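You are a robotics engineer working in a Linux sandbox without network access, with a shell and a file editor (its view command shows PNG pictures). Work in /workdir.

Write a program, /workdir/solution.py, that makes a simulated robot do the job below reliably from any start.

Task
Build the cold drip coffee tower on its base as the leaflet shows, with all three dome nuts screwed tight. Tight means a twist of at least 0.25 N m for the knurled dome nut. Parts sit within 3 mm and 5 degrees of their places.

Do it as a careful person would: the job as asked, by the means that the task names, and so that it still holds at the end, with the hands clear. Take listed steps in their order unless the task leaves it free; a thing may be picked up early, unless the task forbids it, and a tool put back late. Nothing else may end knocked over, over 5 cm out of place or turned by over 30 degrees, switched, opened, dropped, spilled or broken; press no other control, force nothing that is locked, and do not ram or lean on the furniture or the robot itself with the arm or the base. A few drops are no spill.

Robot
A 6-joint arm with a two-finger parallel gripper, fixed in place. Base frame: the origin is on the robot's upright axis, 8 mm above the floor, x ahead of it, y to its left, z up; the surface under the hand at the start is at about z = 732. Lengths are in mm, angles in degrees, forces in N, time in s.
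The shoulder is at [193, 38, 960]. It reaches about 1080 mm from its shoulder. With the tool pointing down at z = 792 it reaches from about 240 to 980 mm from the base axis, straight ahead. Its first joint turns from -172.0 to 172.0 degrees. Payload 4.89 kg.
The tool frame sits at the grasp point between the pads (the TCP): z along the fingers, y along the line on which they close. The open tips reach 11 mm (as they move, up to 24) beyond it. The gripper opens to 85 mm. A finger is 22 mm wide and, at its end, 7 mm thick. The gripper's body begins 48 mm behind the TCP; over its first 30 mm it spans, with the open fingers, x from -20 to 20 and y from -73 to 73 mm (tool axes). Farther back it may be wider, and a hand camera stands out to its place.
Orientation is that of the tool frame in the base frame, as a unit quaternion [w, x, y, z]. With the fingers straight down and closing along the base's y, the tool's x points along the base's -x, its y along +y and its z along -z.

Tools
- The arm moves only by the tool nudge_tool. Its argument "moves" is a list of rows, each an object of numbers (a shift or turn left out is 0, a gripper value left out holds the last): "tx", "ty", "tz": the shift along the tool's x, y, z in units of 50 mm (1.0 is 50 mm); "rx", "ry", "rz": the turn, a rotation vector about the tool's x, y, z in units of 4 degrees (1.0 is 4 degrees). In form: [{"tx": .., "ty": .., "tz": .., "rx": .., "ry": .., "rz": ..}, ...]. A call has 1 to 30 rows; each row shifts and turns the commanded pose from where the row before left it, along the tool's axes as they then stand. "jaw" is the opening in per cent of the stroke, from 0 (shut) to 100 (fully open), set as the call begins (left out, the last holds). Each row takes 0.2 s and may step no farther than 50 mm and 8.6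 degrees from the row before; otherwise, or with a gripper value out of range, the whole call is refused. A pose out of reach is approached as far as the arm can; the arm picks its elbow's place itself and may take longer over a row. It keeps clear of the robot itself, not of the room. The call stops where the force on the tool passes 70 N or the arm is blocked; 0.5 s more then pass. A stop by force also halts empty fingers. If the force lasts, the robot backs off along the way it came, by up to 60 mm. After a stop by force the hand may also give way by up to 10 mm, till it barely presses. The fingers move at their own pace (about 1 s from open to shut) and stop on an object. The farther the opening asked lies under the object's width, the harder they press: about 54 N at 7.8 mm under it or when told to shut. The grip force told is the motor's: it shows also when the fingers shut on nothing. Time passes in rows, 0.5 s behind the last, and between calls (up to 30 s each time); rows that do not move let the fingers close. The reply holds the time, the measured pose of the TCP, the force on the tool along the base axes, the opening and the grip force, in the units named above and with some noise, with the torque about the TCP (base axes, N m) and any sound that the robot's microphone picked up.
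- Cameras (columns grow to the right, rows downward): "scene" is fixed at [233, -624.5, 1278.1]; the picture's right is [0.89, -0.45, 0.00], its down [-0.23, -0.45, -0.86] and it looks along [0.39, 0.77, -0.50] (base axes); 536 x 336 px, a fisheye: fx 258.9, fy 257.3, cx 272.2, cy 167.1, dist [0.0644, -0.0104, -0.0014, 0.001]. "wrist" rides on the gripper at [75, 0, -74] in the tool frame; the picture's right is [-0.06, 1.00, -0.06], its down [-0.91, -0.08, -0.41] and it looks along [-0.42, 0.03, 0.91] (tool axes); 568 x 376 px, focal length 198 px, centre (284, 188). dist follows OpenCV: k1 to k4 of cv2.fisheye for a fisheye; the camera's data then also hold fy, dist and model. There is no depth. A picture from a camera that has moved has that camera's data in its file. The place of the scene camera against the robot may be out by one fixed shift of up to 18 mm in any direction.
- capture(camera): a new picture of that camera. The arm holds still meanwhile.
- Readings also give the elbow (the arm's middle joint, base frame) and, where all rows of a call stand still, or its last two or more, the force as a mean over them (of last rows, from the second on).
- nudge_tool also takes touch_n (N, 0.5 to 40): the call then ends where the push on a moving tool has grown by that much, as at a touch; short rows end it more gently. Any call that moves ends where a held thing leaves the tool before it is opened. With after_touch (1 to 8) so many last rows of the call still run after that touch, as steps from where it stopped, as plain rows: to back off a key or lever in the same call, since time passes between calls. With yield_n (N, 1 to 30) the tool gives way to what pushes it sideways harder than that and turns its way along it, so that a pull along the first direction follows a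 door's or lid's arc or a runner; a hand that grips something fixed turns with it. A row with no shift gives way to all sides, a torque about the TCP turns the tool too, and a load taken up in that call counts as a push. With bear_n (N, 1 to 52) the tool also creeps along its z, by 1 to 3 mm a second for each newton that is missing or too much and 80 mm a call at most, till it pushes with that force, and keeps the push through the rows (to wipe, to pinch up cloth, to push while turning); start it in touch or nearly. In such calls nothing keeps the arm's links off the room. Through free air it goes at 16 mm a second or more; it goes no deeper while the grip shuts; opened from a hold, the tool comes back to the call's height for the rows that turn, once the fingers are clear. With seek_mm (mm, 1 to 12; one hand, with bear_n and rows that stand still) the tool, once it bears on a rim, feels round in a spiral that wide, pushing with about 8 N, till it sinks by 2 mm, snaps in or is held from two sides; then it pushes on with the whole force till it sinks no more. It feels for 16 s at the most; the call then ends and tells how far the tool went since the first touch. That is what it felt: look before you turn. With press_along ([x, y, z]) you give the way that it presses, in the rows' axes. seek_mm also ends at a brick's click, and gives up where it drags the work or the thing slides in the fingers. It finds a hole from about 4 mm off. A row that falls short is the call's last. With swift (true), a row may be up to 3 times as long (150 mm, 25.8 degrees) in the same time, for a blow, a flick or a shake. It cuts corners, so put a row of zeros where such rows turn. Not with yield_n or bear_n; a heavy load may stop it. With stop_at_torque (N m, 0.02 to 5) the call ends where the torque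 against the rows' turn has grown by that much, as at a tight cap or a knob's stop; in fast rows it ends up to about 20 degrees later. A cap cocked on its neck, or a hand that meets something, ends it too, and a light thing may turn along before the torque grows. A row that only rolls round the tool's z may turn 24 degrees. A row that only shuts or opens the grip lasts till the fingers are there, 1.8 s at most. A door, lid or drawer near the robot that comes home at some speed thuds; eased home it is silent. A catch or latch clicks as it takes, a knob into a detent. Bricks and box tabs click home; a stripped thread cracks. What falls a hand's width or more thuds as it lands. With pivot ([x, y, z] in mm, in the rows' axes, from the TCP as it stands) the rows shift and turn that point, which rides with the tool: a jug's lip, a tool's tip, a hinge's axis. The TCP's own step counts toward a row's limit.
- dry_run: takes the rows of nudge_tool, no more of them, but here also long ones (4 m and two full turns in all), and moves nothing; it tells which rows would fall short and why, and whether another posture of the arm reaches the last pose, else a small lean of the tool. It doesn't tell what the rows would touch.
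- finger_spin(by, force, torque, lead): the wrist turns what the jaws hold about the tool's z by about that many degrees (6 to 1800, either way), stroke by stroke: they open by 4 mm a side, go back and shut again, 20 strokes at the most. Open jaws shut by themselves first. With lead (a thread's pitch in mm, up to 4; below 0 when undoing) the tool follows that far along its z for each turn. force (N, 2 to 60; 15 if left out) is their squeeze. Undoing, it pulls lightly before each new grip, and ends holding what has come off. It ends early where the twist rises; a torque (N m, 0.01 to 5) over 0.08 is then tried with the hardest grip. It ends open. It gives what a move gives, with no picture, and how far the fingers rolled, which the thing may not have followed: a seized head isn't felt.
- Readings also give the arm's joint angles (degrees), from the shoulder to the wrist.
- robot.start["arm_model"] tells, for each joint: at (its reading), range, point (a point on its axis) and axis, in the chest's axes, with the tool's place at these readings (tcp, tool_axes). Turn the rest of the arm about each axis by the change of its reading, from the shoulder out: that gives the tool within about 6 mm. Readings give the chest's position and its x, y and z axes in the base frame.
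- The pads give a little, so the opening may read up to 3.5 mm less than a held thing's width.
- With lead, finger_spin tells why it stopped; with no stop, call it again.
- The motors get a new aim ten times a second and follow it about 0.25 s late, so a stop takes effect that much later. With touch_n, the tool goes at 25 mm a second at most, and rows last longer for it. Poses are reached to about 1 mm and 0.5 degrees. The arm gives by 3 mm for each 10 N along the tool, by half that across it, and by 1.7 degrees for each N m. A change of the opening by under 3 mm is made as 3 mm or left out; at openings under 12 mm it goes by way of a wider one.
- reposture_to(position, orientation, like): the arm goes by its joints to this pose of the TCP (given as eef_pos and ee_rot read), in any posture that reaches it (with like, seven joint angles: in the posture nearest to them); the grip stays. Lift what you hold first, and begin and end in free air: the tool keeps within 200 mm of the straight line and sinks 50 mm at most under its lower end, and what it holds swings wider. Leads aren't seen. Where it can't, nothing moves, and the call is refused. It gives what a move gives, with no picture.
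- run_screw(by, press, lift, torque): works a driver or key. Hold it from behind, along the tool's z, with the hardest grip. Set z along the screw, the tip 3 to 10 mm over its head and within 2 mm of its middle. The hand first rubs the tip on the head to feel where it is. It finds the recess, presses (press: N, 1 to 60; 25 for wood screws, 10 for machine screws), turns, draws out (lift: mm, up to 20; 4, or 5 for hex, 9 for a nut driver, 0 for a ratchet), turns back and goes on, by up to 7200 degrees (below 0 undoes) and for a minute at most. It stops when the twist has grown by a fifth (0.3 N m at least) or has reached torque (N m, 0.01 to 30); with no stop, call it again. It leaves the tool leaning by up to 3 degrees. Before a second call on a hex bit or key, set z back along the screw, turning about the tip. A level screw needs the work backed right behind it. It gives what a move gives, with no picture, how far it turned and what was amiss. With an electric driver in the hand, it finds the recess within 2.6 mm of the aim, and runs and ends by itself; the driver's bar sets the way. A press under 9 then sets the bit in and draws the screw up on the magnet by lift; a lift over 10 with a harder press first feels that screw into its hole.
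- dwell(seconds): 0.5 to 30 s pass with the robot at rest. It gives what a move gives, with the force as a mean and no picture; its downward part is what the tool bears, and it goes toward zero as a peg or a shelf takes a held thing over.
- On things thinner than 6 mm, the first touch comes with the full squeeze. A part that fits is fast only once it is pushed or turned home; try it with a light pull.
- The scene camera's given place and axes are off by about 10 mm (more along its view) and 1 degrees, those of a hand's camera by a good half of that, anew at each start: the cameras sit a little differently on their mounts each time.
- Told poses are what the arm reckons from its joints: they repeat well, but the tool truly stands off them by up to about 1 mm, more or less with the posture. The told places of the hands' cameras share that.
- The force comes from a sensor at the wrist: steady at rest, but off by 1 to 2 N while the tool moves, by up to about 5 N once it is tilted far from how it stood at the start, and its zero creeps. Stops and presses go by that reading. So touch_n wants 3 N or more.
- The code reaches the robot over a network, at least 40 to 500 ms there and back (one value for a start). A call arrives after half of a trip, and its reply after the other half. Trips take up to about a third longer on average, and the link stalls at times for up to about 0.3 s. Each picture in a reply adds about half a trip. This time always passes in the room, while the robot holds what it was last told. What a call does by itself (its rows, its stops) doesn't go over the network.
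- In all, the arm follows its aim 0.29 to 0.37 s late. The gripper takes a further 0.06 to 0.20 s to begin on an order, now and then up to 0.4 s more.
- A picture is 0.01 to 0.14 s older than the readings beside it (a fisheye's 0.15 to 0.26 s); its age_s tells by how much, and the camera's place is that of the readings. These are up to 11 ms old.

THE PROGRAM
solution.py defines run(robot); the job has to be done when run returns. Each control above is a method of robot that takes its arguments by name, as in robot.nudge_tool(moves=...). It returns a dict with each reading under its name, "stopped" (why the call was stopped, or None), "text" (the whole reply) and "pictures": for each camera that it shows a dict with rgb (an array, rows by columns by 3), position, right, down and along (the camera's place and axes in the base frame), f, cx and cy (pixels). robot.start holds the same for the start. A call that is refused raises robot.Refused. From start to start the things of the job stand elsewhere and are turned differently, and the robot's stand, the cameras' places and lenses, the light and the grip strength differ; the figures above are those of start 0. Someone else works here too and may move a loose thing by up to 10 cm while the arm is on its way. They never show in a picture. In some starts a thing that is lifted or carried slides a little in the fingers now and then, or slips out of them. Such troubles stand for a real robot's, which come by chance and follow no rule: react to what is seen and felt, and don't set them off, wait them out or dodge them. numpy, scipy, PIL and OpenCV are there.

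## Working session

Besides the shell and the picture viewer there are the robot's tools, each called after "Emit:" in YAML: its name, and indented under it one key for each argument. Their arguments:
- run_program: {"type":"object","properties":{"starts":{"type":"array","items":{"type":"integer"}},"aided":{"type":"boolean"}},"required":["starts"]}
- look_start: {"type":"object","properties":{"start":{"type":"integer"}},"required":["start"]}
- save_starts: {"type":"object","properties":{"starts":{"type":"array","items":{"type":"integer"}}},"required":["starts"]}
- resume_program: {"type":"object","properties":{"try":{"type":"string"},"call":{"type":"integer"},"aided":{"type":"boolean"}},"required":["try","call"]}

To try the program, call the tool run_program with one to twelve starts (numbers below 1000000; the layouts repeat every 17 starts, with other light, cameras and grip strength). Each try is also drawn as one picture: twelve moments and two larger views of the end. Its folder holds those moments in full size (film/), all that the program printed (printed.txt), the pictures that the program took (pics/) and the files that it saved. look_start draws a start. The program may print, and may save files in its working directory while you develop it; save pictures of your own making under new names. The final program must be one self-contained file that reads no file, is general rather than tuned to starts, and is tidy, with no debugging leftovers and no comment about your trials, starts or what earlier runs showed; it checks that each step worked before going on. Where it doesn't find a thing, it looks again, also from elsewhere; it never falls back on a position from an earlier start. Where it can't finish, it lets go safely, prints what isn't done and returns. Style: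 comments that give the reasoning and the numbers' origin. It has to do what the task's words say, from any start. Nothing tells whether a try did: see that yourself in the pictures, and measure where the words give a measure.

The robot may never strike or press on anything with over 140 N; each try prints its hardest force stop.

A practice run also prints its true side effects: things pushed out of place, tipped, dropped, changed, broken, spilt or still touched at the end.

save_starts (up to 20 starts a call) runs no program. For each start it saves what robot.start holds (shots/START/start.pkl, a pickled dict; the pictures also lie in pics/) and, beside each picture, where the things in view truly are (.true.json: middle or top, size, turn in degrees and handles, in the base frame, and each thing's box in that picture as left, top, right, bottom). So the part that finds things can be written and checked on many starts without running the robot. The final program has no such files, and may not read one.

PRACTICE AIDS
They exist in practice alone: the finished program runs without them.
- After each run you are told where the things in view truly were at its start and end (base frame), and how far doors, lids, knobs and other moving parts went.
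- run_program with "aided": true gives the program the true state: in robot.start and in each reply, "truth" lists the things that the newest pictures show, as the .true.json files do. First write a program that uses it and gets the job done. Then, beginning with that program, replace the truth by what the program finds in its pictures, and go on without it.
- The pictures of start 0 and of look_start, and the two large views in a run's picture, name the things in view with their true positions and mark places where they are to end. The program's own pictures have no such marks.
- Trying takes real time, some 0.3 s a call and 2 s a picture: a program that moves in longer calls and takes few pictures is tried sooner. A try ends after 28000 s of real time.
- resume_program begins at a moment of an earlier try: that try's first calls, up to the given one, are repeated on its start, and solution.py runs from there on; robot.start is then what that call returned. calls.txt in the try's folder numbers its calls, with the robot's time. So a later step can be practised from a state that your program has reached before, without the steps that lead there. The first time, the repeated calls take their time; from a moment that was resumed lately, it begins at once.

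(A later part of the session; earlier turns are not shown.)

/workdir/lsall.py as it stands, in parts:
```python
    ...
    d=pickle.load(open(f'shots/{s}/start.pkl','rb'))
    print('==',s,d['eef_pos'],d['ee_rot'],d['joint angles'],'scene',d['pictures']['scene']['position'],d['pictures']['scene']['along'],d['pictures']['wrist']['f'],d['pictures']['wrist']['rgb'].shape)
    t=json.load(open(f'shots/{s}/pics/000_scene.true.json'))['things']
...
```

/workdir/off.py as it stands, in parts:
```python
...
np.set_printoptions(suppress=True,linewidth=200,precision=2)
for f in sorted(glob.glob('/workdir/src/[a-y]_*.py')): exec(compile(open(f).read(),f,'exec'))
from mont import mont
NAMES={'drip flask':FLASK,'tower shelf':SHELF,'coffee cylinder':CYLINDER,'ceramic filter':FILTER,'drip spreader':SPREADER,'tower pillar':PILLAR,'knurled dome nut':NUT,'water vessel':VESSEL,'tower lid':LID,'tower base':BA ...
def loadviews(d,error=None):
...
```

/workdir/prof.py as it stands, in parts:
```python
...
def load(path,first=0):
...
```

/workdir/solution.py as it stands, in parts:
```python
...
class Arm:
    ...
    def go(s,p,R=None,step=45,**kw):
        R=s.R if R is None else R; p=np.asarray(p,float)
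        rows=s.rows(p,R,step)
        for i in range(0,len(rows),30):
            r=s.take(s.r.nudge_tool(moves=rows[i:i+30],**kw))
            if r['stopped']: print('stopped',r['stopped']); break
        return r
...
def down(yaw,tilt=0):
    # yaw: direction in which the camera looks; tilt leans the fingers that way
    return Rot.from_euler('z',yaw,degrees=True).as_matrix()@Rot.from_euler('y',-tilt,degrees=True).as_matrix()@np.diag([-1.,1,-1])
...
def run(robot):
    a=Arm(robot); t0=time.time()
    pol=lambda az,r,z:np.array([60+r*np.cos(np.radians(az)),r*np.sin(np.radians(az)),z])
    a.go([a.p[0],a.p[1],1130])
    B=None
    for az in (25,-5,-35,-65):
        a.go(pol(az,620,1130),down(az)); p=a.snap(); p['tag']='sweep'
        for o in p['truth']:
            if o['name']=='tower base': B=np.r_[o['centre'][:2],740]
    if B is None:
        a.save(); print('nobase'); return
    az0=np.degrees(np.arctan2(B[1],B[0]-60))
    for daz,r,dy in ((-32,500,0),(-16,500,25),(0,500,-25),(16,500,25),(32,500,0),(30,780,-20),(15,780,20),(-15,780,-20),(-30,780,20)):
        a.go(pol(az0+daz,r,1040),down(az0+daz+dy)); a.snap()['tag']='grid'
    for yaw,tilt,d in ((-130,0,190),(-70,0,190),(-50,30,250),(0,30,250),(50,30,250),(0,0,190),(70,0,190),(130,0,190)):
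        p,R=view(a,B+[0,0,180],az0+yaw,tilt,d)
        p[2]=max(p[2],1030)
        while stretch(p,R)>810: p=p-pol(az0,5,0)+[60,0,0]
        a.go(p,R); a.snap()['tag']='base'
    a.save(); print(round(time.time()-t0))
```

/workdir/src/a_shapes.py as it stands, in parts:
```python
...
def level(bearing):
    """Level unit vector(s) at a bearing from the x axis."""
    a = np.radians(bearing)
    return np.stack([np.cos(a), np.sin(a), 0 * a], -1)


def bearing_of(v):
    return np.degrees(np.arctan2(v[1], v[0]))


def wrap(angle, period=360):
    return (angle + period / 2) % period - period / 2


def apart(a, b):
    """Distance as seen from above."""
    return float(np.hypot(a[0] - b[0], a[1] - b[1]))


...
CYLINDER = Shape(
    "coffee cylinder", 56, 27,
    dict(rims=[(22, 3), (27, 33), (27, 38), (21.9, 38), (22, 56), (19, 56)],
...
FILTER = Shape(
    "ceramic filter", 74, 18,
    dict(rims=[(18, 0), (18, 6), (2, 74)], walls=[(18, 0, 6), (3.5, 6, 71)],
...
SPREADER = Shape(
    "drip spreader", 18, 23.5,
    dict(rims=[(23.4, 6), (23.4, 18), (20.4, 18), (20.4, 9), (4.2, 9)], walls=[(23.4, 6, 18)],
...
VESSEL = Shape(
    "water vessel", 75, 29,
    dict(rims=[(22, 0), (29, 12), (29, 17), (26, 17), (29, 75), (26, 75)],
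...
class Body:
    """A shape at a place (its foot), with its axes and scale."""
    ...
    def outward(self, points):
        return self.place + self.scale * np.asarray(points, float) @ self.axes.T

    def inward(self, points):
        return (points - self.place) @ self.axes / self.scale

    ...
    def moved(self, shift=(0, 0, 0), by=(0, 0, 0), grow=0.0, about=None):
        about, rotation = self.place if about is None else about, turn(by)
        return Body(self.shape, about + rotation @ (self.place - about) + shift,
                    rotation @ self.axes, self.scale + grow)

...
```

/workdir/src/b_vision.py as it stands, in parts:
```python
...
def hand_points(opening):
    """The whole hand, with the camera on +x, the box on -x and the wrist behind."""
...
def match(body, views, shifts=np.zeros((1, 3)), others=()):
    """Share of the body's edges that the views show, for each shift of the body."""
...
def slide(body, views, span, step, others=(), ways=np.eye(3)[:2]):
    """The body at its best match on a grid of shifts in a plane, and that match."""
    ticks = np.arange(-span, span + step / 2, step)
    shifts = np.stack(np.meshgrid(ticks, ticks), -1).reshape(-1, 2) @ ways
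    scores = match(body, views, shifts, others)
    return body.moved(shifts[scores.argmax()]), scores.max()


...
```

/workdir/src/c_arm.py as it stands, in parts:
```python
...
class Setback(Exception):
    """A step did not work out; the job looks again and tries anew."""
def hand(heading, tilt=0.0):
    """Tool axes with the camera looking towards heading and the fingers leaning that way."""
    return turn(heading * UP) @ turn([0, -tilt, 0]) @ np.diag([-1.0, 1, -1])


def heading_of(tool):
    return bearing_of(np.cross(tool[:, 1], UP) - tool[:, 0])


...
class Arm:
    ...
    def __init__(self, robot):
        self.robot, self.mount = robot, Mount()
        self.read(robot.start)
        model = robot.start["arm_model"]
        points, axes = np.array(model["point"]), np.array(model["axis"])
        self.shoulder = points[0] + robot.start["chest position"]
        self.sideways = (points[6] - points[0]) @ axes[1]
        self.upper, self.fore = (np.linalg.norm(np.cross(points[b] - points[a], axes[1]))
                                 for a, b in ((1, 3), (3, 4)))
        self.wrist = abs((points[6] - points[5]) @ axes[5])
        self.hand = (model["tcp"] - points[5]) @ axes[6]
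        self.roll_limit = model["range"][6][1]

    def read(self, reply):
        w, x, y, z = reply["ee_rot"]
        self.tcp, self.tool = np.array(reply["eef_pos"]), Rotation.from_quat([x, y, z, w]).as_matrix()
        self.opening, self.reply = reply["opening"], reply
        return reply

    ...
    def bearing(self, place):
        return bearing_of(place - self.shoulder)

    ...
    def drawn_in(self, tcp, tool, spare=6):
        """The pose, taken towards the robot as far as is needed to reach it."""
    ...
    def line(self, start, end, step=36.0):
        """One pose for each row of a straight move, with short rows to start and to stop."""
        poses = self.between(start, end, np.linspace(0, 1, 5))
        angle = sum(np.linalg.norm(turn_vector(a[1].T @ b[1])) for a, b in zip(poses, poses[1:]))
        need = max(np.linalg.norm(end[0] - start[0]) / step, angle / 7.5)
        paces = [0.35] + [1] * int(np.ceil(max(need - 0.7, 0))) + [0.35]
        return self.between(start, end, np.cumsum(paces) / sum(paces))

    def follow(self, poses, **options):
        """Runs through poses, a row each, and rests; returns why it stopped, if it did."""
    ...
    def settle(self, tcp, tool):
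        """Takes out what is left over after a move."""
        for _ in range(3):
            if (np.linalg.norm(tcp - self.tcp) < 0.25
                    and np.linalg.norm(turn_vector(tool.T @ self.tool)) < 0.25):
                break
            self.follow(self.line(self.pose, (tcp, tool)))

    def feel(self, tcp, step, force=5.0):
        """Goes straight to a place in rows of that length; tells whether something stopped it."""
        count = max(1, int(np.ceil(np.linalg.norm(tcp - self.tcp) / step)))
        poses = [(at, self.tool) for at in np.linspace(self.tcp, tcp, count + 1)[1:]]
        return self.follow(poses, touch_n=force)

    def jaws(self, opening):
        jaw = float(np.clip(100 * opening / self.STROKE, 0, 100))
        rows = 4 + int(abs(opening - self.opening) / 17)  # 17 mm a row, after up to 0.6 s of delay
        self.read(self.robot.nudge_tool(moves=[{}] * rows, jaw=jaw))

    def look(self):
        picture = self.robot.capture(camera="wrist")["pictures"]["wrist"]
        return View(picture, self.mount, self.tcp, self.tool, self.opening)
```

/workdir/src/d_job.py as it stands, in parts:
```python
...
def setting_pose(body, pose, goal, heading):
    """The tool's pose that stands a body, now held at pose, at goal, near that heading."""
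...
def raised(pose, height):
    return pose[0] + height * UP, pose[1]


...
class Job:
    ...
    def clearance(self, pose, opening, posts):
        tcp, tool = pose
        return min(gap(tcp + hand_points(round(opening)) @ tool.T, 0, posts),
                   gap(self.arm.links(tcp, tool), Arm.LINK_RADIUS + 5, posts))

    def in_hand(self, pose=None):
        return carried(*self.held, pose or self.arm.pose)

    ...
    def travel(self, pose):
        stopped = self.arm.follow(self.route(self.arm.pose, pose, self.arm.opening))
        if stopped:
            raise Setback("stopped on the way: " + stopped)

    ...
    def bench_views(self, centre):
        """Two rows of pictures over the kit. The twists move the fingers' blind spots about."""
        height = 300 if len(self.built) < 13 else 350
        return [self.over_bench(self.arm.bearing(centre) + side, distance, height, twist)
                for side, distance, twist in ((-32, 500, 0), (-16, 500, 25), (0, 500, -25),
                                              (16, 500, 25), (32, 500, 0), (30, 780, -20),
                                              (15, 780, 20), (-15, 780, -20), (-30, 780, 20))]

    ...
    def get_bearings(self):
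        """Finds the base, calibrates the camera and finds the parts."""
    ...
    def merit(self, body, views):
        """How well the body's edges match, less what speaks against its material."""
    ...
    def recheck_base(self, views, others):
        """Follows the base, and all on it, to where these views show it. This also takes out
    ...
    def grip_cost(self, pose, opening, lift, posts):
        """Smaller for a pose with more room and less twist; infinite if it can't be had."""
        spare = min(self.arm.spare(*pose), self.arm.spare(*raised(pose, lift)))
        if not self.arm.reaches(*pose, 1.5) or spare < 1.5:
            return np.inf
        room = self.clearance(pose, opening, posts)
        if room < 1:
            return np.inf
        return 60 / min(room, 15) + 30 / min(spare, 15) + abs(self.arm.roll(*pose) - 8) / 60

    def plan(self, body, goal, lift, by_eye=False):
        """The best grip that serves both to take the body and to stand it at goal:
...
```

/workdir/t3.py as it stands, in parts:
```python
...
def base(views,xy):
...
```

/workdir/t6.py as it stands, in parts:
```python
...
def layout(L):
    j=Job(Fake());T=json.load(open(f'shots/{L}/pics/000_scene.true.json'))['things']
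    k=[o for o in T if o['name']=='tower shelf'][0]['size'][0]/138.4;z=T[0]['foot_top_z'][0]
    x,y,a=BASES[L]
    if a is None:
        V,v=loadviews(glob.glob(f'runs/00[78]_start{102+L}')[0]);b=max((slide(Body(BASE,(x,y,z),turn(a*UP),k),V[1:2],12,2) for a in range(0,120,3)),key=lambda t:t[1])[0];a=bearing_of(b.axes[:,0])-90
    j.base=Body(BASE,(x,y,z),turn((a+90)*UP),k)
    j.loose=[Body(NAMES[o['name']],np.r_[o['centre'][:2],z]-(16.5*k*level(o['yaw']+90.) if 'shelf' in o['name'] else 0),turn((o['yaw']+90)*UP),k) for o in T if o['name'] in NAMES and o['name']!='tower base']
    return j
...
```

View /workdir/tmp/m.png

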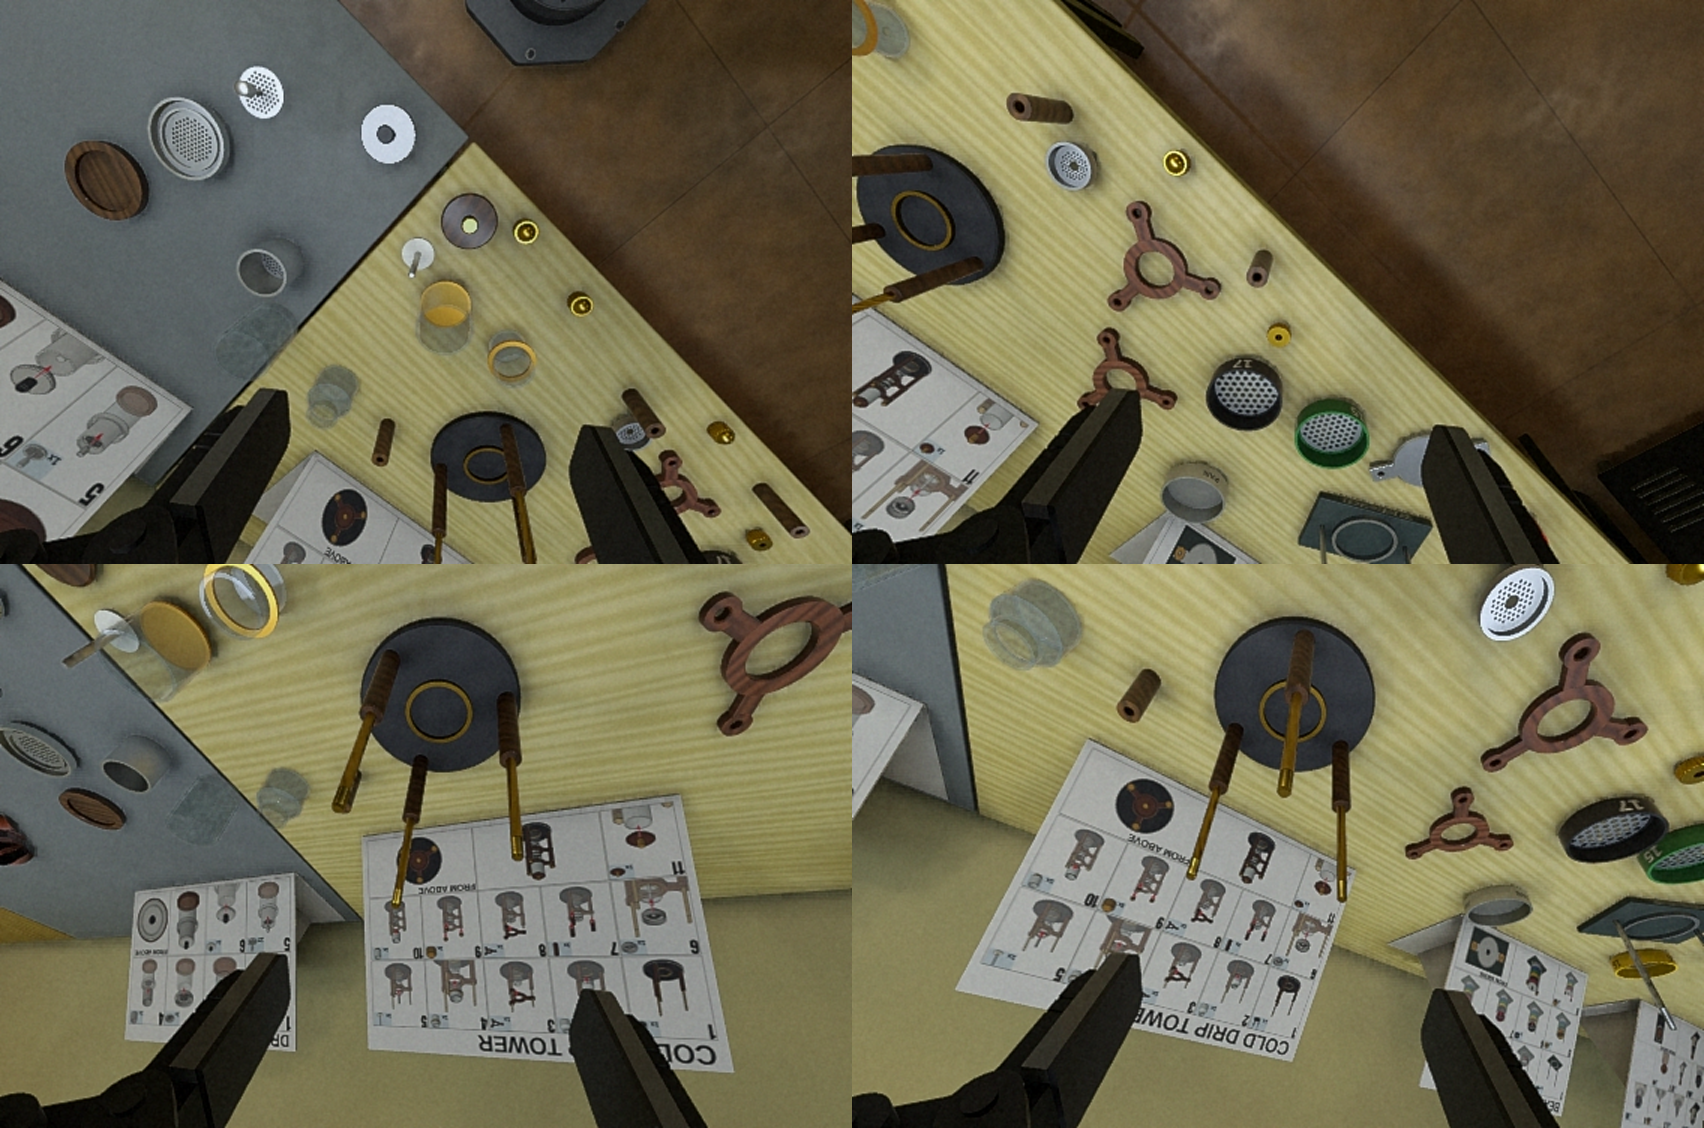

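```bash
cd /workdir && python3 - <<'E'
import re
s=open('src/d_job.py').read()
s=s.replace('''        room = self.clearance(pose, opening, posts)
        if room < 1:
            return np.inf
''','''        # What stays under the fingertips is not in their way.
        lowest = pose[0][2] + (hand_points(round(opening)) @ pose[1][2]).min()
        room = self.clearance(pose, opening, posts[posts[:, 3] > lowest - 0.5])
        if room < 1 or lowest < self.base.place[2]:
            return np.inf
''')
open('src/d_job.py','w').write(s)
E
cat > src/e_work.py <<'E'

    # ---- taking and setting down ----

    def lookout(self, pose):
        """The pose, raised till the hand is well clear of everything."""
        posts = self.posts()
        for rise in range(0, 300, 10):
            higher = self.arm.drawn_in(*raised(pose, rise))
            if self.clearance(higher, self.arm.opening, posts) > 18:
                break
        return higher

    def close_views(self, body, heading, tilt):
        """Two close pictures of a body: one from the side, then one at that heading."""
        top, views = body.outward(body.shape.height * UP), []
        side = -80 * np.sign(wrap(heading - self.arm.bearing(top)) + 0.1)
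        for tool in (hand(heading + side), hand(heading, tilt)):
            self.travel(self.lookout((top + 20 * UP - 24 * tool[:, 2], tool)))
            views.append(self.arm.look())
        return views

    def locate(self, body, views, span):
        """The standing body where these views show it."""
        others = [b for b in [self.base] + self.built + self.loose
                  if b is not body and apart(b.place, body.place) < 200]
        found = slide(body, views, span, 0.75, others)[0]
        found = fit(found, views, (2, 2, 0.5, 0, 0, 0 if body.shape.round else 3, 0), others)
        if self.merit(found, views) < (0.15 if body.shape in (FLASK, VESSEL) else 0.35):
            raise Setback(f"the {body.shape.name} is no longer where it was")
        self.loose[self.loose.index(body)] = found
        return found

    def take(self, body, grip):
        arm, planned = self.arm, body
        arm.jaws(min(grip.width + 16, Arm.STROKE))
        views = self.close_views(body, grip.heading, grip.tilt)
        body = self.locate(body, views, 6)
        pose = carried_pose(grip.pose, planned, body)
        depth = body.posts()[:, 3].max() + 8 - lowest_point(pose, arm.opening)
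        self.travel(arm.drawn_in(*raised(pose, depth), 1))
        if arm.feel(pose[0], 4):
            raise Setback(f"something is in the way of the {body.shape.name}")
        # A last look: the part may have been moved while the hand came down.
        self.locate(body, [arm.look()], 1.5)
        arm.settle(*pose)
        arm.jaws(grip.width - 8)
        if not -4 < arm.opening - grip.width < 2:
            raise Setback(f"the fingers missed the {body.shape.name}")
        self.loose = [b for b in self.loose if apart(b.place, body.place) > 10]
        # The pads have pushed it to their middle; it still stands on the bench.
        across = arm.tool[:, 1]
        body = body.moved(across * (across @ (arm.tcp - pose[0])))
        body = fit(body, [arm.look()], (0.3, 0.3, 0, 0, 0, 0 if body.shape.round else 1, 0))
        self.held = (body, arm.pose)
        if arm.follow(arm.line(arm.pose, arm.drawn_in(*raised(arm.pose, 30), 1), 12)):
            raise Setback(f"the {body.shape.name} did not come up")
        self.check_hold(arm.look())

    def check_hold(self, view):
        """Follows the held part if it has slid or swung between the pads."""
        body = self.in_hand()
        self.refit = fit(body, [view], (1, 0.3, 2, 0.5, 3, 0 if body.shape.round else 1, 0),
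                         frame=self.arm.tool, about=self.arm.tcp + 15 * self.arm.tool[:, 2])

    def put(self, heading):
        arm = self.arm
        goal, lift = self.goal()
        self.travel(raised(setting_pose(*self.held, goal, heading), lift + 12))
        view = arm.look()
        self.check_hold(view)
        self.recheck_base([view], self.built + [self.in_hand()])
        goal = self.goal()[0]
        seat = setting_pose(*self.held, goal, heading)
        arm.settle(*raised(seat, lift + 4))
        for height, step in ((lift - 5, 1.2), (4, 5), (-5, 1)):
            if seat[0][2] + height < arm.tcp[2] and arm.feel(seat[0] + height * UP, step):
                break
        return goal

    def let_go(self):
        arm, body = self.arm, self.in_hand()
        arm.jaws(arm.opening + 10)
        self.held = None
        rise = body.posts()[:, 3].max() + 10 - lowest_point(arm.pose, arm.opening)
        arm.follow(arm.line(arm.pose, arm.drawn_in(*raised(arm.pose, rise), 1), 12))
        return body

    def add_part(self):
        goal, lift = self.goal()
        plans = [(*self.plan(b, goal, lift + 12), b) for b in self.loose if b.shape is goal.shape]
        if not plans:
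            raise Setback(f"no {goal.shape.name} is to be seen")
        _, grip, heading, body = min(plans, key=lambda p: p[0])
        if grip is None:
            raise Setback(f"the {goal.shape.name} is out of reach")
        self.take(body, grip)
        goal = self.put(heading)
        if goal.shape is NUT:
            raise Setback("nut")
        body = self.let_go()
        self.built.append(body)
        views = self.close_views(body, heading, grip.tilt)
        self.built[-1] = fit(body, views, (1, 1, 2, 1, 1, 0 if body.shape.round else 1, 0),
                             [self.base] + self.built[:-1])


def carried_pose(pose, old, new):
    """A pose that goes along with a body."""
    rotation = new.axes @ old.axes.T
    return new.place + rotation @ (pose[0] - old.place), rotation @ pose[1]


def lowest_point(pose, opening):
    return pose[0][2] + (hand_points(round(opening)) @ pose[1][2]).min()


def run(robot):
    job = Job(robot)
    try:
        if job.base is None:
            job.get_bearings()
        while len(job.built) < len(LEAFLET_ORDER):
            job.add_part()
    except Setback as setback:
        print("Not done:", setback)
E
cat > src/z_dev.py <<'E'


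# ======================= development wrapper =======================
import pickle, time, traceback, base64, zlib
np.set_printoptions(suppress=True, linewidth=220, precision=2)
_SH = {s.name: s for s in LEAFLET_ORDER + [BASE]}
_TN = {FLASK: 'drip flask', SHELF: 'tower shelf', CYLINDER: 'coffee cylinder', FILTER: 'ceramic filter', SPREADER: 'drip spreader',
       PILLAR: 'tower pillar', NUT: 'knurled dome nut', VESSEL: 'water vessel', LID: 'tower lid', BASE: 'tower base'}
class _D: calls = 0; pics = []; lines = []; job = None; truth = None; clock = 0; marks = {}; depth = 0
def _log(*a):
    _D.lines.append('[c%d p%d t%.0f] ' % (_D.calls, len(_D.pics) - 1, _D.clock) + ' '.join(str(x) for x in a))
def _pack(x):
    if isinstance(x, Body): return ('BODY', x.shape.name, x.place.tolist(), x.axes.tolist(), float(x.scale))
    if isinstance(x, np.ndarray): return ('ARR', x.tolist(), x.shape)
    if isinstance(x, (list, tuple)): return type(x)(_pack(y) for y in x)
    if isinstance(x, np.generic): return x.item()
    return x if isinstance(x, (int, float, str, bool, type(None))) else None
def _unpack(x):
    if isinstance(x, tuple) and x and isinstance(x[0], str):
        if x[0] == 'BODY': return Body(_SH[x[1]], *x[2:])
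        if x[0] == 'ARR': return np.array(x[1]).reshape(x[2])
    if isinstance(x, (list, tuple)): return type(x)(_unpack(y) for y in x)
    return x
def _state():
    j = _D.job
    d = {k: _pack(v) for k, v in vars(j).items() if k != 'arm'}
    d['mount'] = _pack(j.arm.mount.error)
    return d
def _true(b):
    best = None
    for o in _D.truth or []:
        if o['name'] == _TN[b.shape] and 'centre' in o:
            c = np.r_[o['centre'][:2], o['foot_top_z'][0]]
            if b.shape is SHELF: c = c - 16.5 * b.scale * level(o['yaw'] + 90.)
            if best is None or np.linalg.norm(c - b.place) < np.linalg.norm(best[0] - b.place): best = (c, o)
    return '' if best is None else ' err%s tilt%s' % ((b.place - best[0]).round(1), best[1].get('tilt'))
def _show(x):
    if isinstance(x, Body): return '%s@%s lean%.1f%s%s' % (x.shape.name, x.place.round(2), x.lean, '' if x.shape.round else ' yaw%.2f' % bearing_of(x.axes[:, 0]), _true(x))
    if isinstance(x, Grip): return 'grip(h%.0f t%.0f w%.1f)' % (heading_of(x.tool), x.tilt, x.width)
    if isinstance(x, View): return 'view'
    if isinstance(x, np.ndarray) and x.shape == (3, 3): return 'R(h%.0f t%.0f)' % (heading_of(x), np.degrees(np.arccos(np.clip(-x[2, 2], -1, 1))))
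    if isinstance(x, (list, tuple)): return '(' + ', '.join(_show(y) for y in x) + ')' if len(x) < 5 else '(%d)' % len(x)
    if isinstance(x, (float, np.floating)): return '%.2f' % x
    return str(x)
class _Robot:
    def __init__(s, r): s.r = r; s.start = r.start; s.Refused = r.Refused
    def __getattr__(s, name):
        f = getattr(s.r, name)
        def call(**kw):
            _D.calls += 1
            r = f(**kw)
            _D.clock = r.get('clock', _D.clock)
            if name == 'capture':
                a = _D.job.arm; p = dict(r['pictures'][kw['camera']]); _D.truth = r.get('truth')
                p.update(tcp=a.tcp.copy(), R=a.tool.copy(), opening=a.opening, truth=r.get('truth'), call=_D.calls, state=_state())
                _D.pics.append(p)
            else:
                o = {k: (len(v) if k == 'moves' else np.round(v, 2)) for k, v in kw.items()}
                _log('    .', name, ' '.join('%s=%s' % kv for kv in o.items()), '->', r.get('eef_pos'), 'F', r.get('force'), 'T', r.get('wrist_torque'), 'o', r.get('opening'), r.get('gripper_force'), r.get('stopped') or '',
                     {k: v for k, v in r.items() if k not in ('stopped', 'text', 'clock', 'eef_pos', 'ee_rot', 'force', 'wrist_torque', 'opening', 'gripper_force', 'joint angles', 'elbow', 'chest position', 'chest axes', 'pictures', 'truth')} or '',
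                     repr(r['text'][:600]) if name not in ('nudge_tool', 'dwell') or 'seek_mm' in kw else '')
            return r
        return call
def _trace(name, after=None, args=True):
    if not hasattr(Job, name): return
    f = getattr(Job, name)
    def g(self, *a, **k):
        if name in ('add_part', 'recover', 'tighten', 'put'):
            _D.marks[_D.calls] = _state(); _log('MARK', name, _D.calls, 'built', len(self.built))
        try:
            r = f(self, *a, **k)
        except Setback as e:
            _log('!!', name, 'Setback:', e); raise
        _log(name, _show(list(a)) if args else '', '=>', _show(r), after(self, a, r) if after else '')
        return r
    setattr(Job, name, g)
#TRACES
_init = Job.__init__
_RESUME = None
def _init2(self, robot):
    _init(self, robot); _D.job = self
    if _RESUME:
        d = pickle.loads(base64.b64decode(_RESUME))
        self.arm.mount.error = _unpack(d.pop('mount')); self.arm.mount.known = True
        for k, v in d.items(): setattr(self, k, _unpack(v))
Job.__init__ = _init2
_run = run
#EXTRA
def run(robot):
    t = time.time(); c = time.process_time()
    try:
        _run(_Robot(robot))
    except Exception:
        print(traceback.format_exc()[-900:]); _log(traceback.format_exc())
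    open('log.txt', 'w').write('\n'.join(_D.lines) + '\n')
    for p in _D.pics: p['rgb'] = None
    pickle.dump(_D.pics, open('meta.pkl', 'wb')); pickle.dump(_D.marks, open('marks.pkl', 'wb'))
    print('built', len(_D.job.built), 'calls', _D.calls, 'pics', len(_D.pics), 'clock %.0f real %.0f cpu %.0f' % (_D.clock, time.time() - t, time.process_time() - c))
E
cat > traces.py <<'E'
_trace('get_bearings', lambda j, a, r: '\n  base ' + _show(j.base) + ' k%.3f mount %s' % (j.base.scale, j.arm.mount.error))
_trace('find_parts', lambda j, a, r: ''.join('\n  ' + _show(b) for b in j.loose), False)
_trace('plan')
_trace('locate', lambda j, a, r: 'merit %.2f match %.2f' % (j.merit(r, a[1]), match(r, a[1])[0]), False)
_trace('take', lambda j, a, r: 'held ' + _show(j.held[0]))
_trace('check_hold', lambda j, a, r: _show(j.in_hand()) + ' m%.2f' % match(j.in_hand(), [a[0]])[0] + ' refit ' + _show(j.refit) + ' m%.2f' % match(j.refit, [a[0]])[0], False)
_trace('recheck_base', lambda j, a, r: _show(j.base) + ' m%.2f' % match(j.base, a[0], others=a[1])[0], False)
_trace('put', lambda j, a, r: 'off %s' % (j.in_hand().place - r.place))
_trace('add_part', lambda j, a, r: _show(j.built[-1]) + ' rel %s' % j.base.inward(j.built[-1].place))
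E
cat > mk.py <<'E'
#!/usr/bin/env python3
"""mk.py [final] | [resume RUN CALL] [extra FILE]"""
import sys,glob,pickle,base64
a=sys.argv[1:]
s=''.join(open(f).read() for f in sorted(glob.glob('/workdir/src/[a-y]_*.py')))
if 'final' not in a:
    d=open('/workdir/src/z_dev.py').read().replace('#TRACES',open('/workdir/traces.py').read())
    if 'resume' in a:
        i=a.index('resume');m=pickle.load(open(glob.glob('/workdir/runs/'+a[i+1]+'*')[0]+'/marks.pkl','rb'))
        d=d.replace('_RESUME = None','_RESUME = %r'%base64.b64encode(pickle.dumps(m[int(a[i+2])])).decode())
    if 'extra' in a: d=d.replace('#EXTRA',open(a[a.index('extra')+1]).read())
    s+=d
compile(s,'solution.py','exec')
open('/workdir/solution.py','w').write(s);print(len(s.splitlines()),'lines')
E
chmod +x mk.py; ./mk.py; ls runs/007_start103 runs/007_start103/pics | head -20; head -5 runs/007_start103/calls.txt; df -h /workdir | tail -1
```

```text
1311 lines
runs/007_start103:
calls.txt
film
film.png
pics
printed.txt
solution.py
views.pkl

runs/007_start103/pics:
000_scene.json
000_scene.png
000_wrist.json
000_wrist.png
003_wrist.json
003_wrist.png
006_wrist.json
006_wrist.png
008_wrist.json
008_wrist.png
1 1.3 s nudge_tool
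2 4.6 s nudge_tool
3 4.6 s capture
4 7.1 s nudge_tool
5 7.2 s capture
/dev/vda        252G  2.1G   80G   3% /
```

Emit:
run_program:
  starts: [1]
  aided: true

```text
start 1: the program ran to its end; ended at 214 s after 108 calls; force stops 0; side effects: the hand isn't clear of tower tube; picture: runs/009_start1/film.png
truly, at the start (base frame, mm): drip flask middle [735.0, -324.0, 773.0], turned 99.0 degrees; tower shelf middle [1001.0, 81.0, 747.0], turned 101.0 degrees; tower shelf middle [866.0, 122.0, 747.0], turned -134.0 degrees; coffee cylinder middle [652.0, -120.0, 769.0], turned -114.0 degrees; ceramic filter middle [550.0, -234.0, 777.0], turned 8.0 degrees; drip spreader middle [754.0, 52.0, 750.0], turned 68.0 degrees; tower pillar middle [830.0, 252.0, 771.0], turned 177.0 degrees; tower pillar middle [705.0, 41.0, 771.0], turned 158.0 degrees; tower pillar middle [796.0, -256.0, 771.0], turned 174.0 degrees; water vessel middle [602.0, -199.0, 778.0], turned -107.0 degrees; tower lid middle [509.0, -184.0, 755.0], turned 158.0 degrees; knurled dome nut middle [587.0, -53.0, 752.0], turned -12.0 degrees; knurled dome nut middle [513.0, -127.0, 752.0], turned -69.0 degrees; knurled dome nut middle [739.0, 158.0, 752.0], turned -9.0 degrees; filter cup middle [575.0, -388.0, 765.0], turned -134.0 degrees; tasting glass middle [659.0, -403.0, 778.0], turned -133.0 degrees
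truly, at the end (base frame, mm): drip flask middle [829.0, -117.0, 787.0], turned 172.0 degrees; tower shelf middle [1001.0, 81.0, 747.0], turned 101.0 degrees; tower shelf middle [833.0, -132.0, 850.0], turned -163.0 degrees; coffee cylinder middle [652.0, -120.0, 769.0], turned -114.0 degrees; ceramic filter middle [550.0, -234.0, 777.0], turned 8.0 degrees; drip spreader middle [754.0, 52.0, 750.0], turned 68.0 degrees; tower pillar middle [830.0, 252.0, 771.0], turned 177.0 degrees; tower pillar middle [705.0, 41.0, 771.0], turned 158.0 degrees; tower pillar middle [796.0, -256.0, 771.0], turned 174.0 degrees; water vessel middle [602.0, -199.0, 778.0], turned -107.0 degrees; tower lid middle [509.0, -184.0, 755.0], turned 158.0 degrees; knurled dome nut middle [587.0, -53.0, 752.0], turned -12.0 degrees; knurled dome nut middle [513.0, -127.0, 752.0], turned -69.0 degrees; knurled dome nut middle [739.0, 158.0, 752.0], turned -9.0 degrees; tower base middle [829.0, -117.0, 840.0], turned -163.0 degrees; filter lid middle [434.0, -271.0, 755.0], turned -78.0 degrees
Not done: the coffee cylinder is no longer where it was
built 2 calls 108 pics 40 clock 214 real 184 cpu 33
```

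```bash
cd /workdir && awk 'NR>22' runs/009_start1/log.txt | cut -c1-230
```

```text
  shelf@[1017.17   83.07  741.9 ] lean0.0 yaw70.00 err[ 0.5 -1.  -0.1] tilt0
  shelf@[855.17 133.07 741.9 ] lean0.0 yaw76.00 err[ 0.6  0.  -0.1] tilt0
  pillar@[830.17 251.07 741.9 ] lean0.0 err[ 0.2 -0.9 -0.1] tilt0
  pillar@[ 796.17 -256.93  741.9 ] lean0.0 err[ 0.2 -0.9 -0.1] tilt0
  pillar@[705.17  41.07 741.9 ] lean0.0 err[ 0.2  0.1 -0.1] tilt0
  lid@[ 510.17 -184.93  741.9 ] lean0.0 err[ 1.2 -0.9 -0.1] tilt0
  ceramic filter@[ 550.17 -234.93  741.9 ] lean0.0 err[ 0.2 -0.9 -0.1] tilt0
  drip spreader@[754.17  51.07 741.9 ] lean0.0 err[ 0.2 -0.9 -0.1] tilt0
  coffee cylinder@[ 652.17 -119.93  741.9 ] lean0.0 err[ 0.2  0.1 -0.1] tilt0
  dome nut@[ 513.17 -126.93  741.9 ] lean0.0 err[ 0.2  0.1 -0.1] tilt0
  dome nut@[587.17 -52.93 741.9 ] lean0.0 err[ 0.2  0.1 -0.1] tilt0
  dome nut@[739.17 158.07 741.9 ] lean0.0 err[ 0.2  0.1 -0.1] tilt0
  water vessel@[ 602.17 -199.93  741.9 ] lean0.0 err[ 0.2 -0.9 -0.1] tilt0
  flask@[ 735.17 -324.93  741.9 ] lean0.0 err[ 0.2 -0.9 -0.1] tilt0
[c42 p20 t70] get_bearings () => None 
  base base@[ 829.17 -117.93  741.9 ] lean0.0 yaw46.64 err[ 0.2 -0.9 -0.1] tilt0 k0.965 mount [ 0.88 -2.35 -7.04  0.39 -0.04  0.55]
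[c42 p20 t70] MARK add_part 42 built 0
[c42 p20 t70] plan (flask@[ 735.17 -324.93  741.9 ] lean0.0 err[ 0.2 -0.9 -0.1] tilt0, flask@[ 829.17 -117.93  753.48] lean0.0 err[ 94.2 206.1  11.5] tilt0, 19.72) => (17.84, grip(h-26 t4 w35.7), 46.64) 
[c43 p20 t93]     . nudge_tool moves=5 jaw=60.77 -> [836.1, -115.8, 1029.8] F [-0.3, 0.0, 0.2] T [0.01, -0.06, 0.01] o 52.4 0.0  {'mean force': [-0.4, 0.07, 0.11], "joints allow a turn about the tool's z of": [310.0, -30.0]} 
[c44 p20 t100]     . nudge_tool moves=30 -> [740.2, -316.0, 1029.9] F [-0.3, 0.2, -0.2] T [-0.04, -0.01, 0.01] o 51.9 0.1  {"joints allow a turn about the tool's z of": [110.0, -230.0]} 
[c45 p20 t103]     . nudge_tool moves=11 -> [736.3, -325.0, 850.2] F [-0.2, 0.4, 0.8] T [-0.06, -0.03, 0.0] o 52.4 0.1  {"joints allow a turn about the tool's z of": [100.0, -240.0]} 
[c47 p21 t106]     . nudge_tool moves=13 -> [733.8, -324.9, 848.6] F [0.3, 0.3, 0.0] T [-0.02, 0.04, 0.0] o 52.4 0.1  {"joints allow a turn about the tool's z of": [180.0, -160.0]} 
[c48 p22 t106] locate  => flask@[ 735.01 -324.37  742.15] lean0.0 err[ 0.  -0.4  0.1] tilt0 merit 0.52 match 0.52
[c49 p22 t108]     . nudge_tool moves=3 -> [733.6, -323.4, 835.8] F [-0.1, 0.2, 0.5] T [-0.03, -0.03, 0.01] o 52.4 0.0  {"joints allow a turn about the tool's z of": [180.0, -160.0]} 
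[c50 p22 t110]     . nudge_tool moves=6 touch_n=5.0 -> [733.5, -323.3, 818.5] F [-0.5, 0.1, 0.6] T [0.0, -0.08, 0.01] o 52.4 0.1  {"joints allow a turn about the tool's z of": [180.0, -160.0]} 
[c51 p23 t110] locate  => flask@[ 735.06 -324.54  741.86] lean0.0 err[ 0.1 -0.5 -0.1] tilt0 merit 0.49 match 0.49
[c52 p23 t111]     . nudge_tool moves=3 -> [733.8, -324.2, 818.7] F [-0.4, 0.3, 0.6] T [-0.02, -0.06, -0.01] o 52.4 0.1  {"joints allow a turn about the tool's z of": [180.0, -160.0]} 
[c53 p23 t113]     . nudge_tool moves=3 -> [734.0, -323.6, 818.5] F [0.0, 0.3, 0.3] T [-0.02, 0.01, 0.01] o 52.4 0.1  {"joints allow a turn about the tool's z of": [180.0, -160.0]} 
[c54 p23 t114]     . nudge_tool moves=3 -> [734.2, -323.4, 818.6] F [0.1, 0.1, 0.5] T [0.03, 0.05, 0.0] o 52.4 0.0  {"joints allow a turn about the tool's z of": [180.0, -160.0]} 
[c55 p23 t117]     . nudge_tool moves=5 jaw=32.57 -> [734.4, -324.3, 819.8] F [-0.8, 0.3, 0.4] T [0.01, -0.06, 0.01] o 35.1 91.2  {'mean force': [-0.41, 0.06, 0.3], "joints allow a turn about the tool's z of": [180.0, -160.0]} 
[c57 p24 t119]     . nudge_tool moves=5 -> [734.4, -324.1, 849.1] F [-0.2, 0.5, -1.4] T [-0.06, -0.02, -0.04] o 35.1 91.7  {"joints allow a turn about the tool's z of": [180.0, -160.0]} 
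[c58 p25 t119] check_hold  => None flask@[ 734.67 -324.5   771.45] lean0.0 err[-0.3 -0.5  0.4] tilt0 m0.40 refit flask@[ 735.53 -324.81  771.3 ] lean0.3 err[ 0.5 -0.8  0.3] tilt0 m0.46
[c58 p25 t119] take (flask@[ 735.17 -324.93  741.9 ] lean0.0 err[  0.2  -0.9 -29.1] tilt0, grip(h-26 t4 w35.7)) => None held flask@[ 734.67 -324.7   742.15] lean0.0 err[ -0.3  -0.7 -28.9] tilt0
[c58 p25 t119] MARK put 58 built 0
[c59 p25 t126]     . nudge_tool moves=28 -> [828.3, -117.5, 851.5] F [-0.4, -0.1, -0.5] T [0.02, -0.05, -0.02] o 35.1 91.5  {"joints allow a turn about the tool's z of": [240.0, -100.0]} 
[c60 p26 t126] check_hold  => None flask@[ 828.66 -117.39  773.85] lean0.1 err[-0.3 -0.4  0.8] tilt0 m0.57 refit flask@[ 828.77 -116.85  773.33] lean0.1 err[-0.2  0.1  0.3] tilt0 m0.58
[c60 p26 t126] recheck_base  => None base@[ 829.03 -117.75  741.54] lean0.0 yaw46.75 err[ 0.  -0.7 -0.5] tilt0 m0.80
[c61 p26 t127]     . nudge_tool moves=3 -> [828.4, -117.5, 842.1] F [-0.6, -0.1, -0.7] T [0.0, -0.08, 0.02] o 35.1 91.0  {"joints allow a turn about the tool's z of": [240.0, -100.0]} 
[c62 p26 t128]     . nudge_tool moves=3 -> [828.8, -118.5, 842.9] F [-0.2, -0.1, -1.0] T [0.01, -0.03, 0.0] o 35.1 91.5  {"joints allow a turn about the tool's z of": [240.0, -100.0]} 
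[c63 p26 t130]     . nudge_tool moves=3 -> [828.5, -117.5, 842.3] F [-0.3, -0.1, -1.2] T [0.02, -0.04, 0.0] o 35.1 91.2  {"joints allow a turn about the tool's z of": [240.0, -100.0]} 
[c64 p26 t132]     . nudge_tool moves=9 touch_n=5.0 -> [828.6, -117.4, 833.4] F [0.1, 0.0, -0.9] T [0.0, 0.02, 0.0] o 35.1 91.0  {"joints allow a turn about the tool's z of": [240.0, -100.0]} 
[c65 p26 t134]     . nudge_tool moves=9 touch_n=5.0 -> [828.3, -118.2, 833.3] F [-0.4, 0.0, 0.6] T [-0.02, -0.04, -0.02] o 35.1 91.0 stopped in row 5: the force on the tool changed by as much as was asked; the commanded pose now l
[c65 p26 t134] put (46.64) => flask@[ 829.03 -117.76  753.12] lean0.0 err[  0.   -0.8 -19.9] tilt0 off [-0.17 -0.42  2.53]
[c66 p26 t136]     . nudge_tool moves=4 jaw=53.0 -> [828.3, -118.2, 833.3] F [-0.2, 0.2, 0.1] T [-0.02, -0.02, -0.01] o 45.2 0.1  {'mean force': [-0.23, 0.1, 0.18], "joints allow a turn about the tool's z of": [240.0, -100.0]} 
[c67 p26 t138]     . nudge_tool moves=4 -> [828.3, -118.4, 851.8] F [-0.3, 0.2, -0.4] T [0.0, -0.06, -0.02] o 45.2 0.0  {"joints allow a turn about the tool's z of": [240.0, -100.0]} 
[c68 p26 t142]     . nudge_tool moves=18 -> [828.2, -118.1, 933.8] F [-0.5, 0.2, -0.2] T [-0.03, -0.06, -0.02] o 45.2 0.2  {"joints allow a turn about the tool's z of": [160.0, -190.0]} 
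[c70 p27 t146]     . nudge_tool moves=13 -> [827.9, -119.0, 933.7] F [-0.5, 0.2, -0.1] T [-0.02, -0.05, 0.0] o 45.2 0.2  {"joints allow a turn about the tool's z of": [240.0, -100.0]} 
[c71 p28 t146] add_part () => None flask@[ 828.72 -117.77  755.67] lean0.1 err[-0.3 -0.8  0.7] tilt0 rel [-0.23  0.22 14.64]
[c71 p28 t146] MARK add_part 71 built 1
[c71 p28 t146] plan (shelf@[1017.17   83.07  741.9 ] lean0.0 yaw70.00 err[ 0.5 -1.  -0.1] tilt0, shelf@[ 829.02 -117.81  842.89] lean0.0 yaw46.75 err[ -25.5 -250.9  100.9] tilt0, 107.08) => (16.58, grip(h40 t8 w15.7), 16.75) 
[c71 p28 t146] plan (shelf@[855.17 133.07 741.9 ] lean0.0 yaw76.00 err[ 0.6  0.  -0.1] tilt0, shelf@[ 829.02 -117.81  842.89] lean0.0 yaw46.75 err[ -25.5 -250.9  100.9] tilt0, 107.08) => (12.85, grip(h-14 t0 w15.7), -43.25) 
[c72 p28 t148]     . nudge_tool moves=4 jaw=37.29 -> [827.9, -119.0, 933.6] F [-0.2, 0.3, 0.0] T [-0.03, -0.02, 0.01] o 32.1 0.1  {'mean force': [-0.24, 0.29, -0.13], "joints allow a turn about the tool's z of": [240.0, -100.0]} 
[c73 p28 t153]     . nudge_tool moves=22 -> [855.4, 133.0, 797.7] F [-0.3, 0.3, 0.2] T [-0.03, -0.04, 0.01] o 32.1 0.1  {"joints allow a turn about the tool's z of": [240.0, -110.0]} 
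[c75 p29 t157]     . nudge_tool moves=13 -> [855.3, 133.2, 797.7] F [-0.3, 0.0, 0.2] T [0.01, -0.01, 0.02] o 32.1 0.3  {"joints allow a turn about the tool's z of": [160.0, -190.0]} 
[c76 p30 t157] locate  => shelf@[855.65 132.92 741.47] lean0.0 yaw75.58 err[ 1.1 -0.1 -0.5] tilt0 merit 0.70 match 0.70
[c77 p30 t159]     . nudge_tool moves=4 -> [849.4, 106.4, 785.0] F [-0.2, 0.8, 0.3] T [-0.12, -0.01, 0.01] o 32.1 0.0  {"joints allow a turn about the tool's z of": [160.0, -180.0]} 
[c78 p30 t161]     . nudge_tool moves=6 touch_n=5.0 -> [849.5, 107.0, 767.2] F [0.1, 0.1, 0.7] T [0.0, 0.02, -0.02] o 32.1 0.0  {"joints allow a turn about the tool's z of": [160.0, -180.0]} 
[c79 p31 t161] locate  => shelf@[855.69 132.92 741.56] lean0.0 yaw75.54 err[ 1.1 -0.1 -0.4] tilt0 merit 0.69 match 0.69
[c80 p31 t162]     . nudge_tool moves=3 -> [848.6, 106.6, 767.3] F [-0.1, 0.3, 0.6] T [-0.02, 0.0, 0.02] o 32.3 0.1  {"joints allow a turn about the tool's z of": [160.0, -180.0]} 
[c81 p31 t164]     . nudge_tool moves=3 -> [848.7, 107.8, 767.7] F [-0.6, -0.1, 0.2] T [0.04, -0.07, 0.01] o 32.1 0.4  {"joints allow a turn about the tool's z of": [160.0, -180.0]} 
[c82 p31 t165]     . nudge_tool moves=3 -> [848.9, 106.6, 767.8] F [-0.4, 0.5, 0.1] T [-0.05, -0.03, 0.03] o 32.1 0.1  {"joints allow a turn about the tool's z of": [160.0, -180.0]} 
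[c83 p31 t168]     . nudge_tool moves=5 jaw=9.09 -> [848.7, 106.7, 767.6] F [-0.3, 0.2, 0.4] T [-0.02, -0.03, 0.01] o 15.3 94.2  {'mean force': [-0.31, 0.13, 0.36], "joints allow a turn about the tool's z of": [160.0, -180.0]} 
[c85 p32 t170]     . nudge_tool moves=5 -> [848.9, 107.0, 797.8] F [-0.2, -0.1, -0.9] T [0.0, -0.03, 0.01] o 15.3 94.5  {"joints allow a turn about the tool's z of": [160.0, -180.0]} 
[c86 p33 t170] check_hold  => None shelf@[855.7  133.03 771.67] lean0.0 yaw76.14 err[ 1.2 -0.  -0.3] tilt0 m0.61 refit shelf@[855.3  132.78 771.99] lean0.2 yaw76.19 err[ 0.8 -0.3 -0. ] tilt0 m0.64
[c86 p33 t170] take (shelf@[855.17 133.07 741.9 ] lean0.0 yaw76.00 err[  0.6   0.  -30.1] tilt0, grip(h-14 t0 w15.7)) => None held shelf@[855.5  132.73 741.47] lean0.0 yaw76.14 err[  1.   -0.3 -30.5] tilt0
[c86 p33 t170] MARK put 86 built 1
[c87 p33 t175]     . nudge_tool moves=23 -> [811.7, -137.5, 976.8] F [-0.4, 0.0, 0.4] T [0.0, -0.05, 0.01] o 15.3 94.7  {"joints allow a turn about the tool's z of": [150.0, -190.0]} 
[c88 p34 t175] check_hold  => None shelf@[ 830.31 -118.24  950.54] lean0.3 yaw46.83 err[ 1.  -0.5 -0.5] tilt0 m0.57 refit shelf@[ 830.05 -118.12  950.88] lean0.4 yaw46.93 err[ 0.7 -0.4 -0.1] tilt0 m0.60
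[c88 p34 t175] recheck_base  => None base@[ 828.97 -117.77  741.74] lean0.0 yaw47.11 err[-0.  -0.8 -0.3] tilt0 m0.62
[c89 p34 t177]     . nudge_tool moves=3 -> [810.4, -136.9, 968.3] F [-0.1, 0.0, 0.3] T [0.02, 0.0, 0.01] o 15.3 95.3  {"joints allow a turn about the tool's z of": [150.0, -190.0]} 
[c90 p34 t178]     . nudge_tool moves=3 -> [810.5, -137.0, 968.1] F [-0.4, -0.1, 0.1] T [0.02, -0.04, 0.02] o 15.3 94.7  {"joints allow a turn about the tool's z of": [150.0, -190.0]} 
[c91 p34 t180]     . nudge_tool moves=3 -> [810.4, -137.0, 968.1] F [-0.1, -0.2, 0.2] T [0.04, -0.01, 0.01] o 15.3 95.1  {"joints allow a turn about the tool's z of": [150.0, -190.0]} 
[c92 p34 t182]     . nudge_tool moves=9 touch_n=5.0 -> [810.6, -137.7, 959.6] F [-0.3, 0.6, 0.8] T [0.02, -0.04, 0.0] o 15.3 94.5  {"joints allow a turn about the tool's z of": [150.0, -190.0]} 
[c93 p34 t187]     . nudge_tool moves=19 touch_n=5.0 -> [810.4, -136.7, 873.2] F [1.5, -1.4, 0.8] T [0.03, -0.02, -0.19] o 15.3 94.8  {"joints allow a turn about the tool's z of": [150.0, -190.0]} 
[c94 p34 t189]     . nudge_tool moves=11 touch_n=5.0 -> [810.4, -136.7, 870.0] F [0.9, -0.9, 1.0] T [0.02, 0.09, -0.14] o 15.3 95.0 stopped in row 8: the force on the tool changed by as much as was asked; the commanded pose now li
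[c94 p34 t189] put (-43.25) => shelf@[ 828.99 -117.83  843.09] lean0.0 yaw47.11 err[  -0.3   -0.1 -107.9] tilt0 off [0.07 0.52 0.79]
[c95 p34 t191]     . nudge_tool moves=4 jaw=29.73 -> [810.4, -136.7, 870.0] F [0.1, -0.1, 0.4] T [0.02, 0.02, 0.02] o 24.8 0.1  {'mean force': [0.07, -0.19, 0.48], "joints allow a turn about the tool's z of": [150.0, -190.0]} 
[c96 p34 t192]     . nudge_tool moves=4 -> [810.2, -136.1, 889.5] F [-0.1, 0.4, -0.3] T [-0.04, -0.01, -0.03] o 24.8 0.3  {"joints allow a turn about the tool's z of": [150.0, -190.0]} 
[c97 p34 t196]     . nudge_tool moves=14 -> [828.8, -117.1, 930.2] F [-0.4, 0.0, -0.4] T [0.0, -0.05, 0.0] o 24.8 0.0  {"joints allow a turn about the tool's z of": [230.0, -120.0]} 
[c99 p35 t200]     . nudge_tool moves=13 -> [828.7, -117.1, 929.1] F [-0.1, 0.0, -0.1] T [0.01, -0.02, 0.0] o 24.8 0.6  {"joints allow a turn about the tool's z of": [150.0, -200.0]} 
[c100 p36 t200] add_part () => None shelf@[ 829.25 -117.28  843.9 ] lean0.3 yaw47.04 err[ 0.9 -0.5 -0.1] tilt0 rel [  0.61   0.2  105.84]
[c100 p36 t200] MARK add_part 100 built 2
[c100 p36 t200] plan (coffee cylinder@[ 652.17 -119.93  741.9 ] lean0.0 err[ 0.2  0.1 -0.1] tilt0, coffee cylinder@[ 829.25 -117.28  822.82] lean0.0 err[177.3   2.7  80.8] tilt0, 43.85) => (12.29, grip(h-11 t0 w42.5), -12.89) 
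[c101 p36 t202]     . nudge_tool moves=5 jaw=68.71 -> [828.7, -117.1, 929.1] F [0.0, 0.1, 0.0] T [-0.01, -0.02, 0.0] o 58.8 0.1  {'mean force': [-0.12, 0.17, -0.04], "joints allow a turn about the tool's z of": [150.0, -200.0]} 
[c102 p36 t207]     . nudge_tool moves=18 -> [652.6, -121.1, 839.6] F [-0.1, 0.2, 0.6] T [-0.03, -0.01, -0.01] o 58.8 0.0  {"joints allow a turn about the tool's z of": [100.0, -240.0]} 
[c104 p37 t210]     . nudge_tool moves=13 -> [652.0, -119.6, 839.7] F [-0.1, -0.2, 0.2] T [0.04, 0.0, 0.0] o 58.8 0.2  {"joints allow a turn about the tool's z of": [180.0, -160.0]} 
[c105 p38 t210] locate  => coffee cylinder@[ 652.42 -120.29  741.85] lean0.0 err[ 0.4 -0.3 -0.1] tilt0 merit 0.62 match 0.67
[c106 p38 t212]     . nudge_tool moves=3 -> [652.5, -120.4, 823.1] F [-0.1, 0.0, 0.6] T [0.02, -0.01, 0.0] o 58.8 0.1  {"joints allow a turn about the tool's z of": [180.0, -160.0]} 
[c107 p38 t214]     . nudge_tool moves=6 touch_n=5.0 -> [652.7, -120.7, 803.8] F [-0.2, 0.0, 0.4] T [0.01, 0.0, -0.01] o 58.8 0.3  {"joints allow a turn about the tool's z of": [180.0, -160.0]} 
[c108 p39 t214] !! locate Setback: the coffee cylinder is no longer where it was
[c108 p39 t214] !! take Setback: the coffee cylinder is no longer where it was
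[c108 p39 t214] !! add_part Setback: the coffee cylinder is no longer where it was
```

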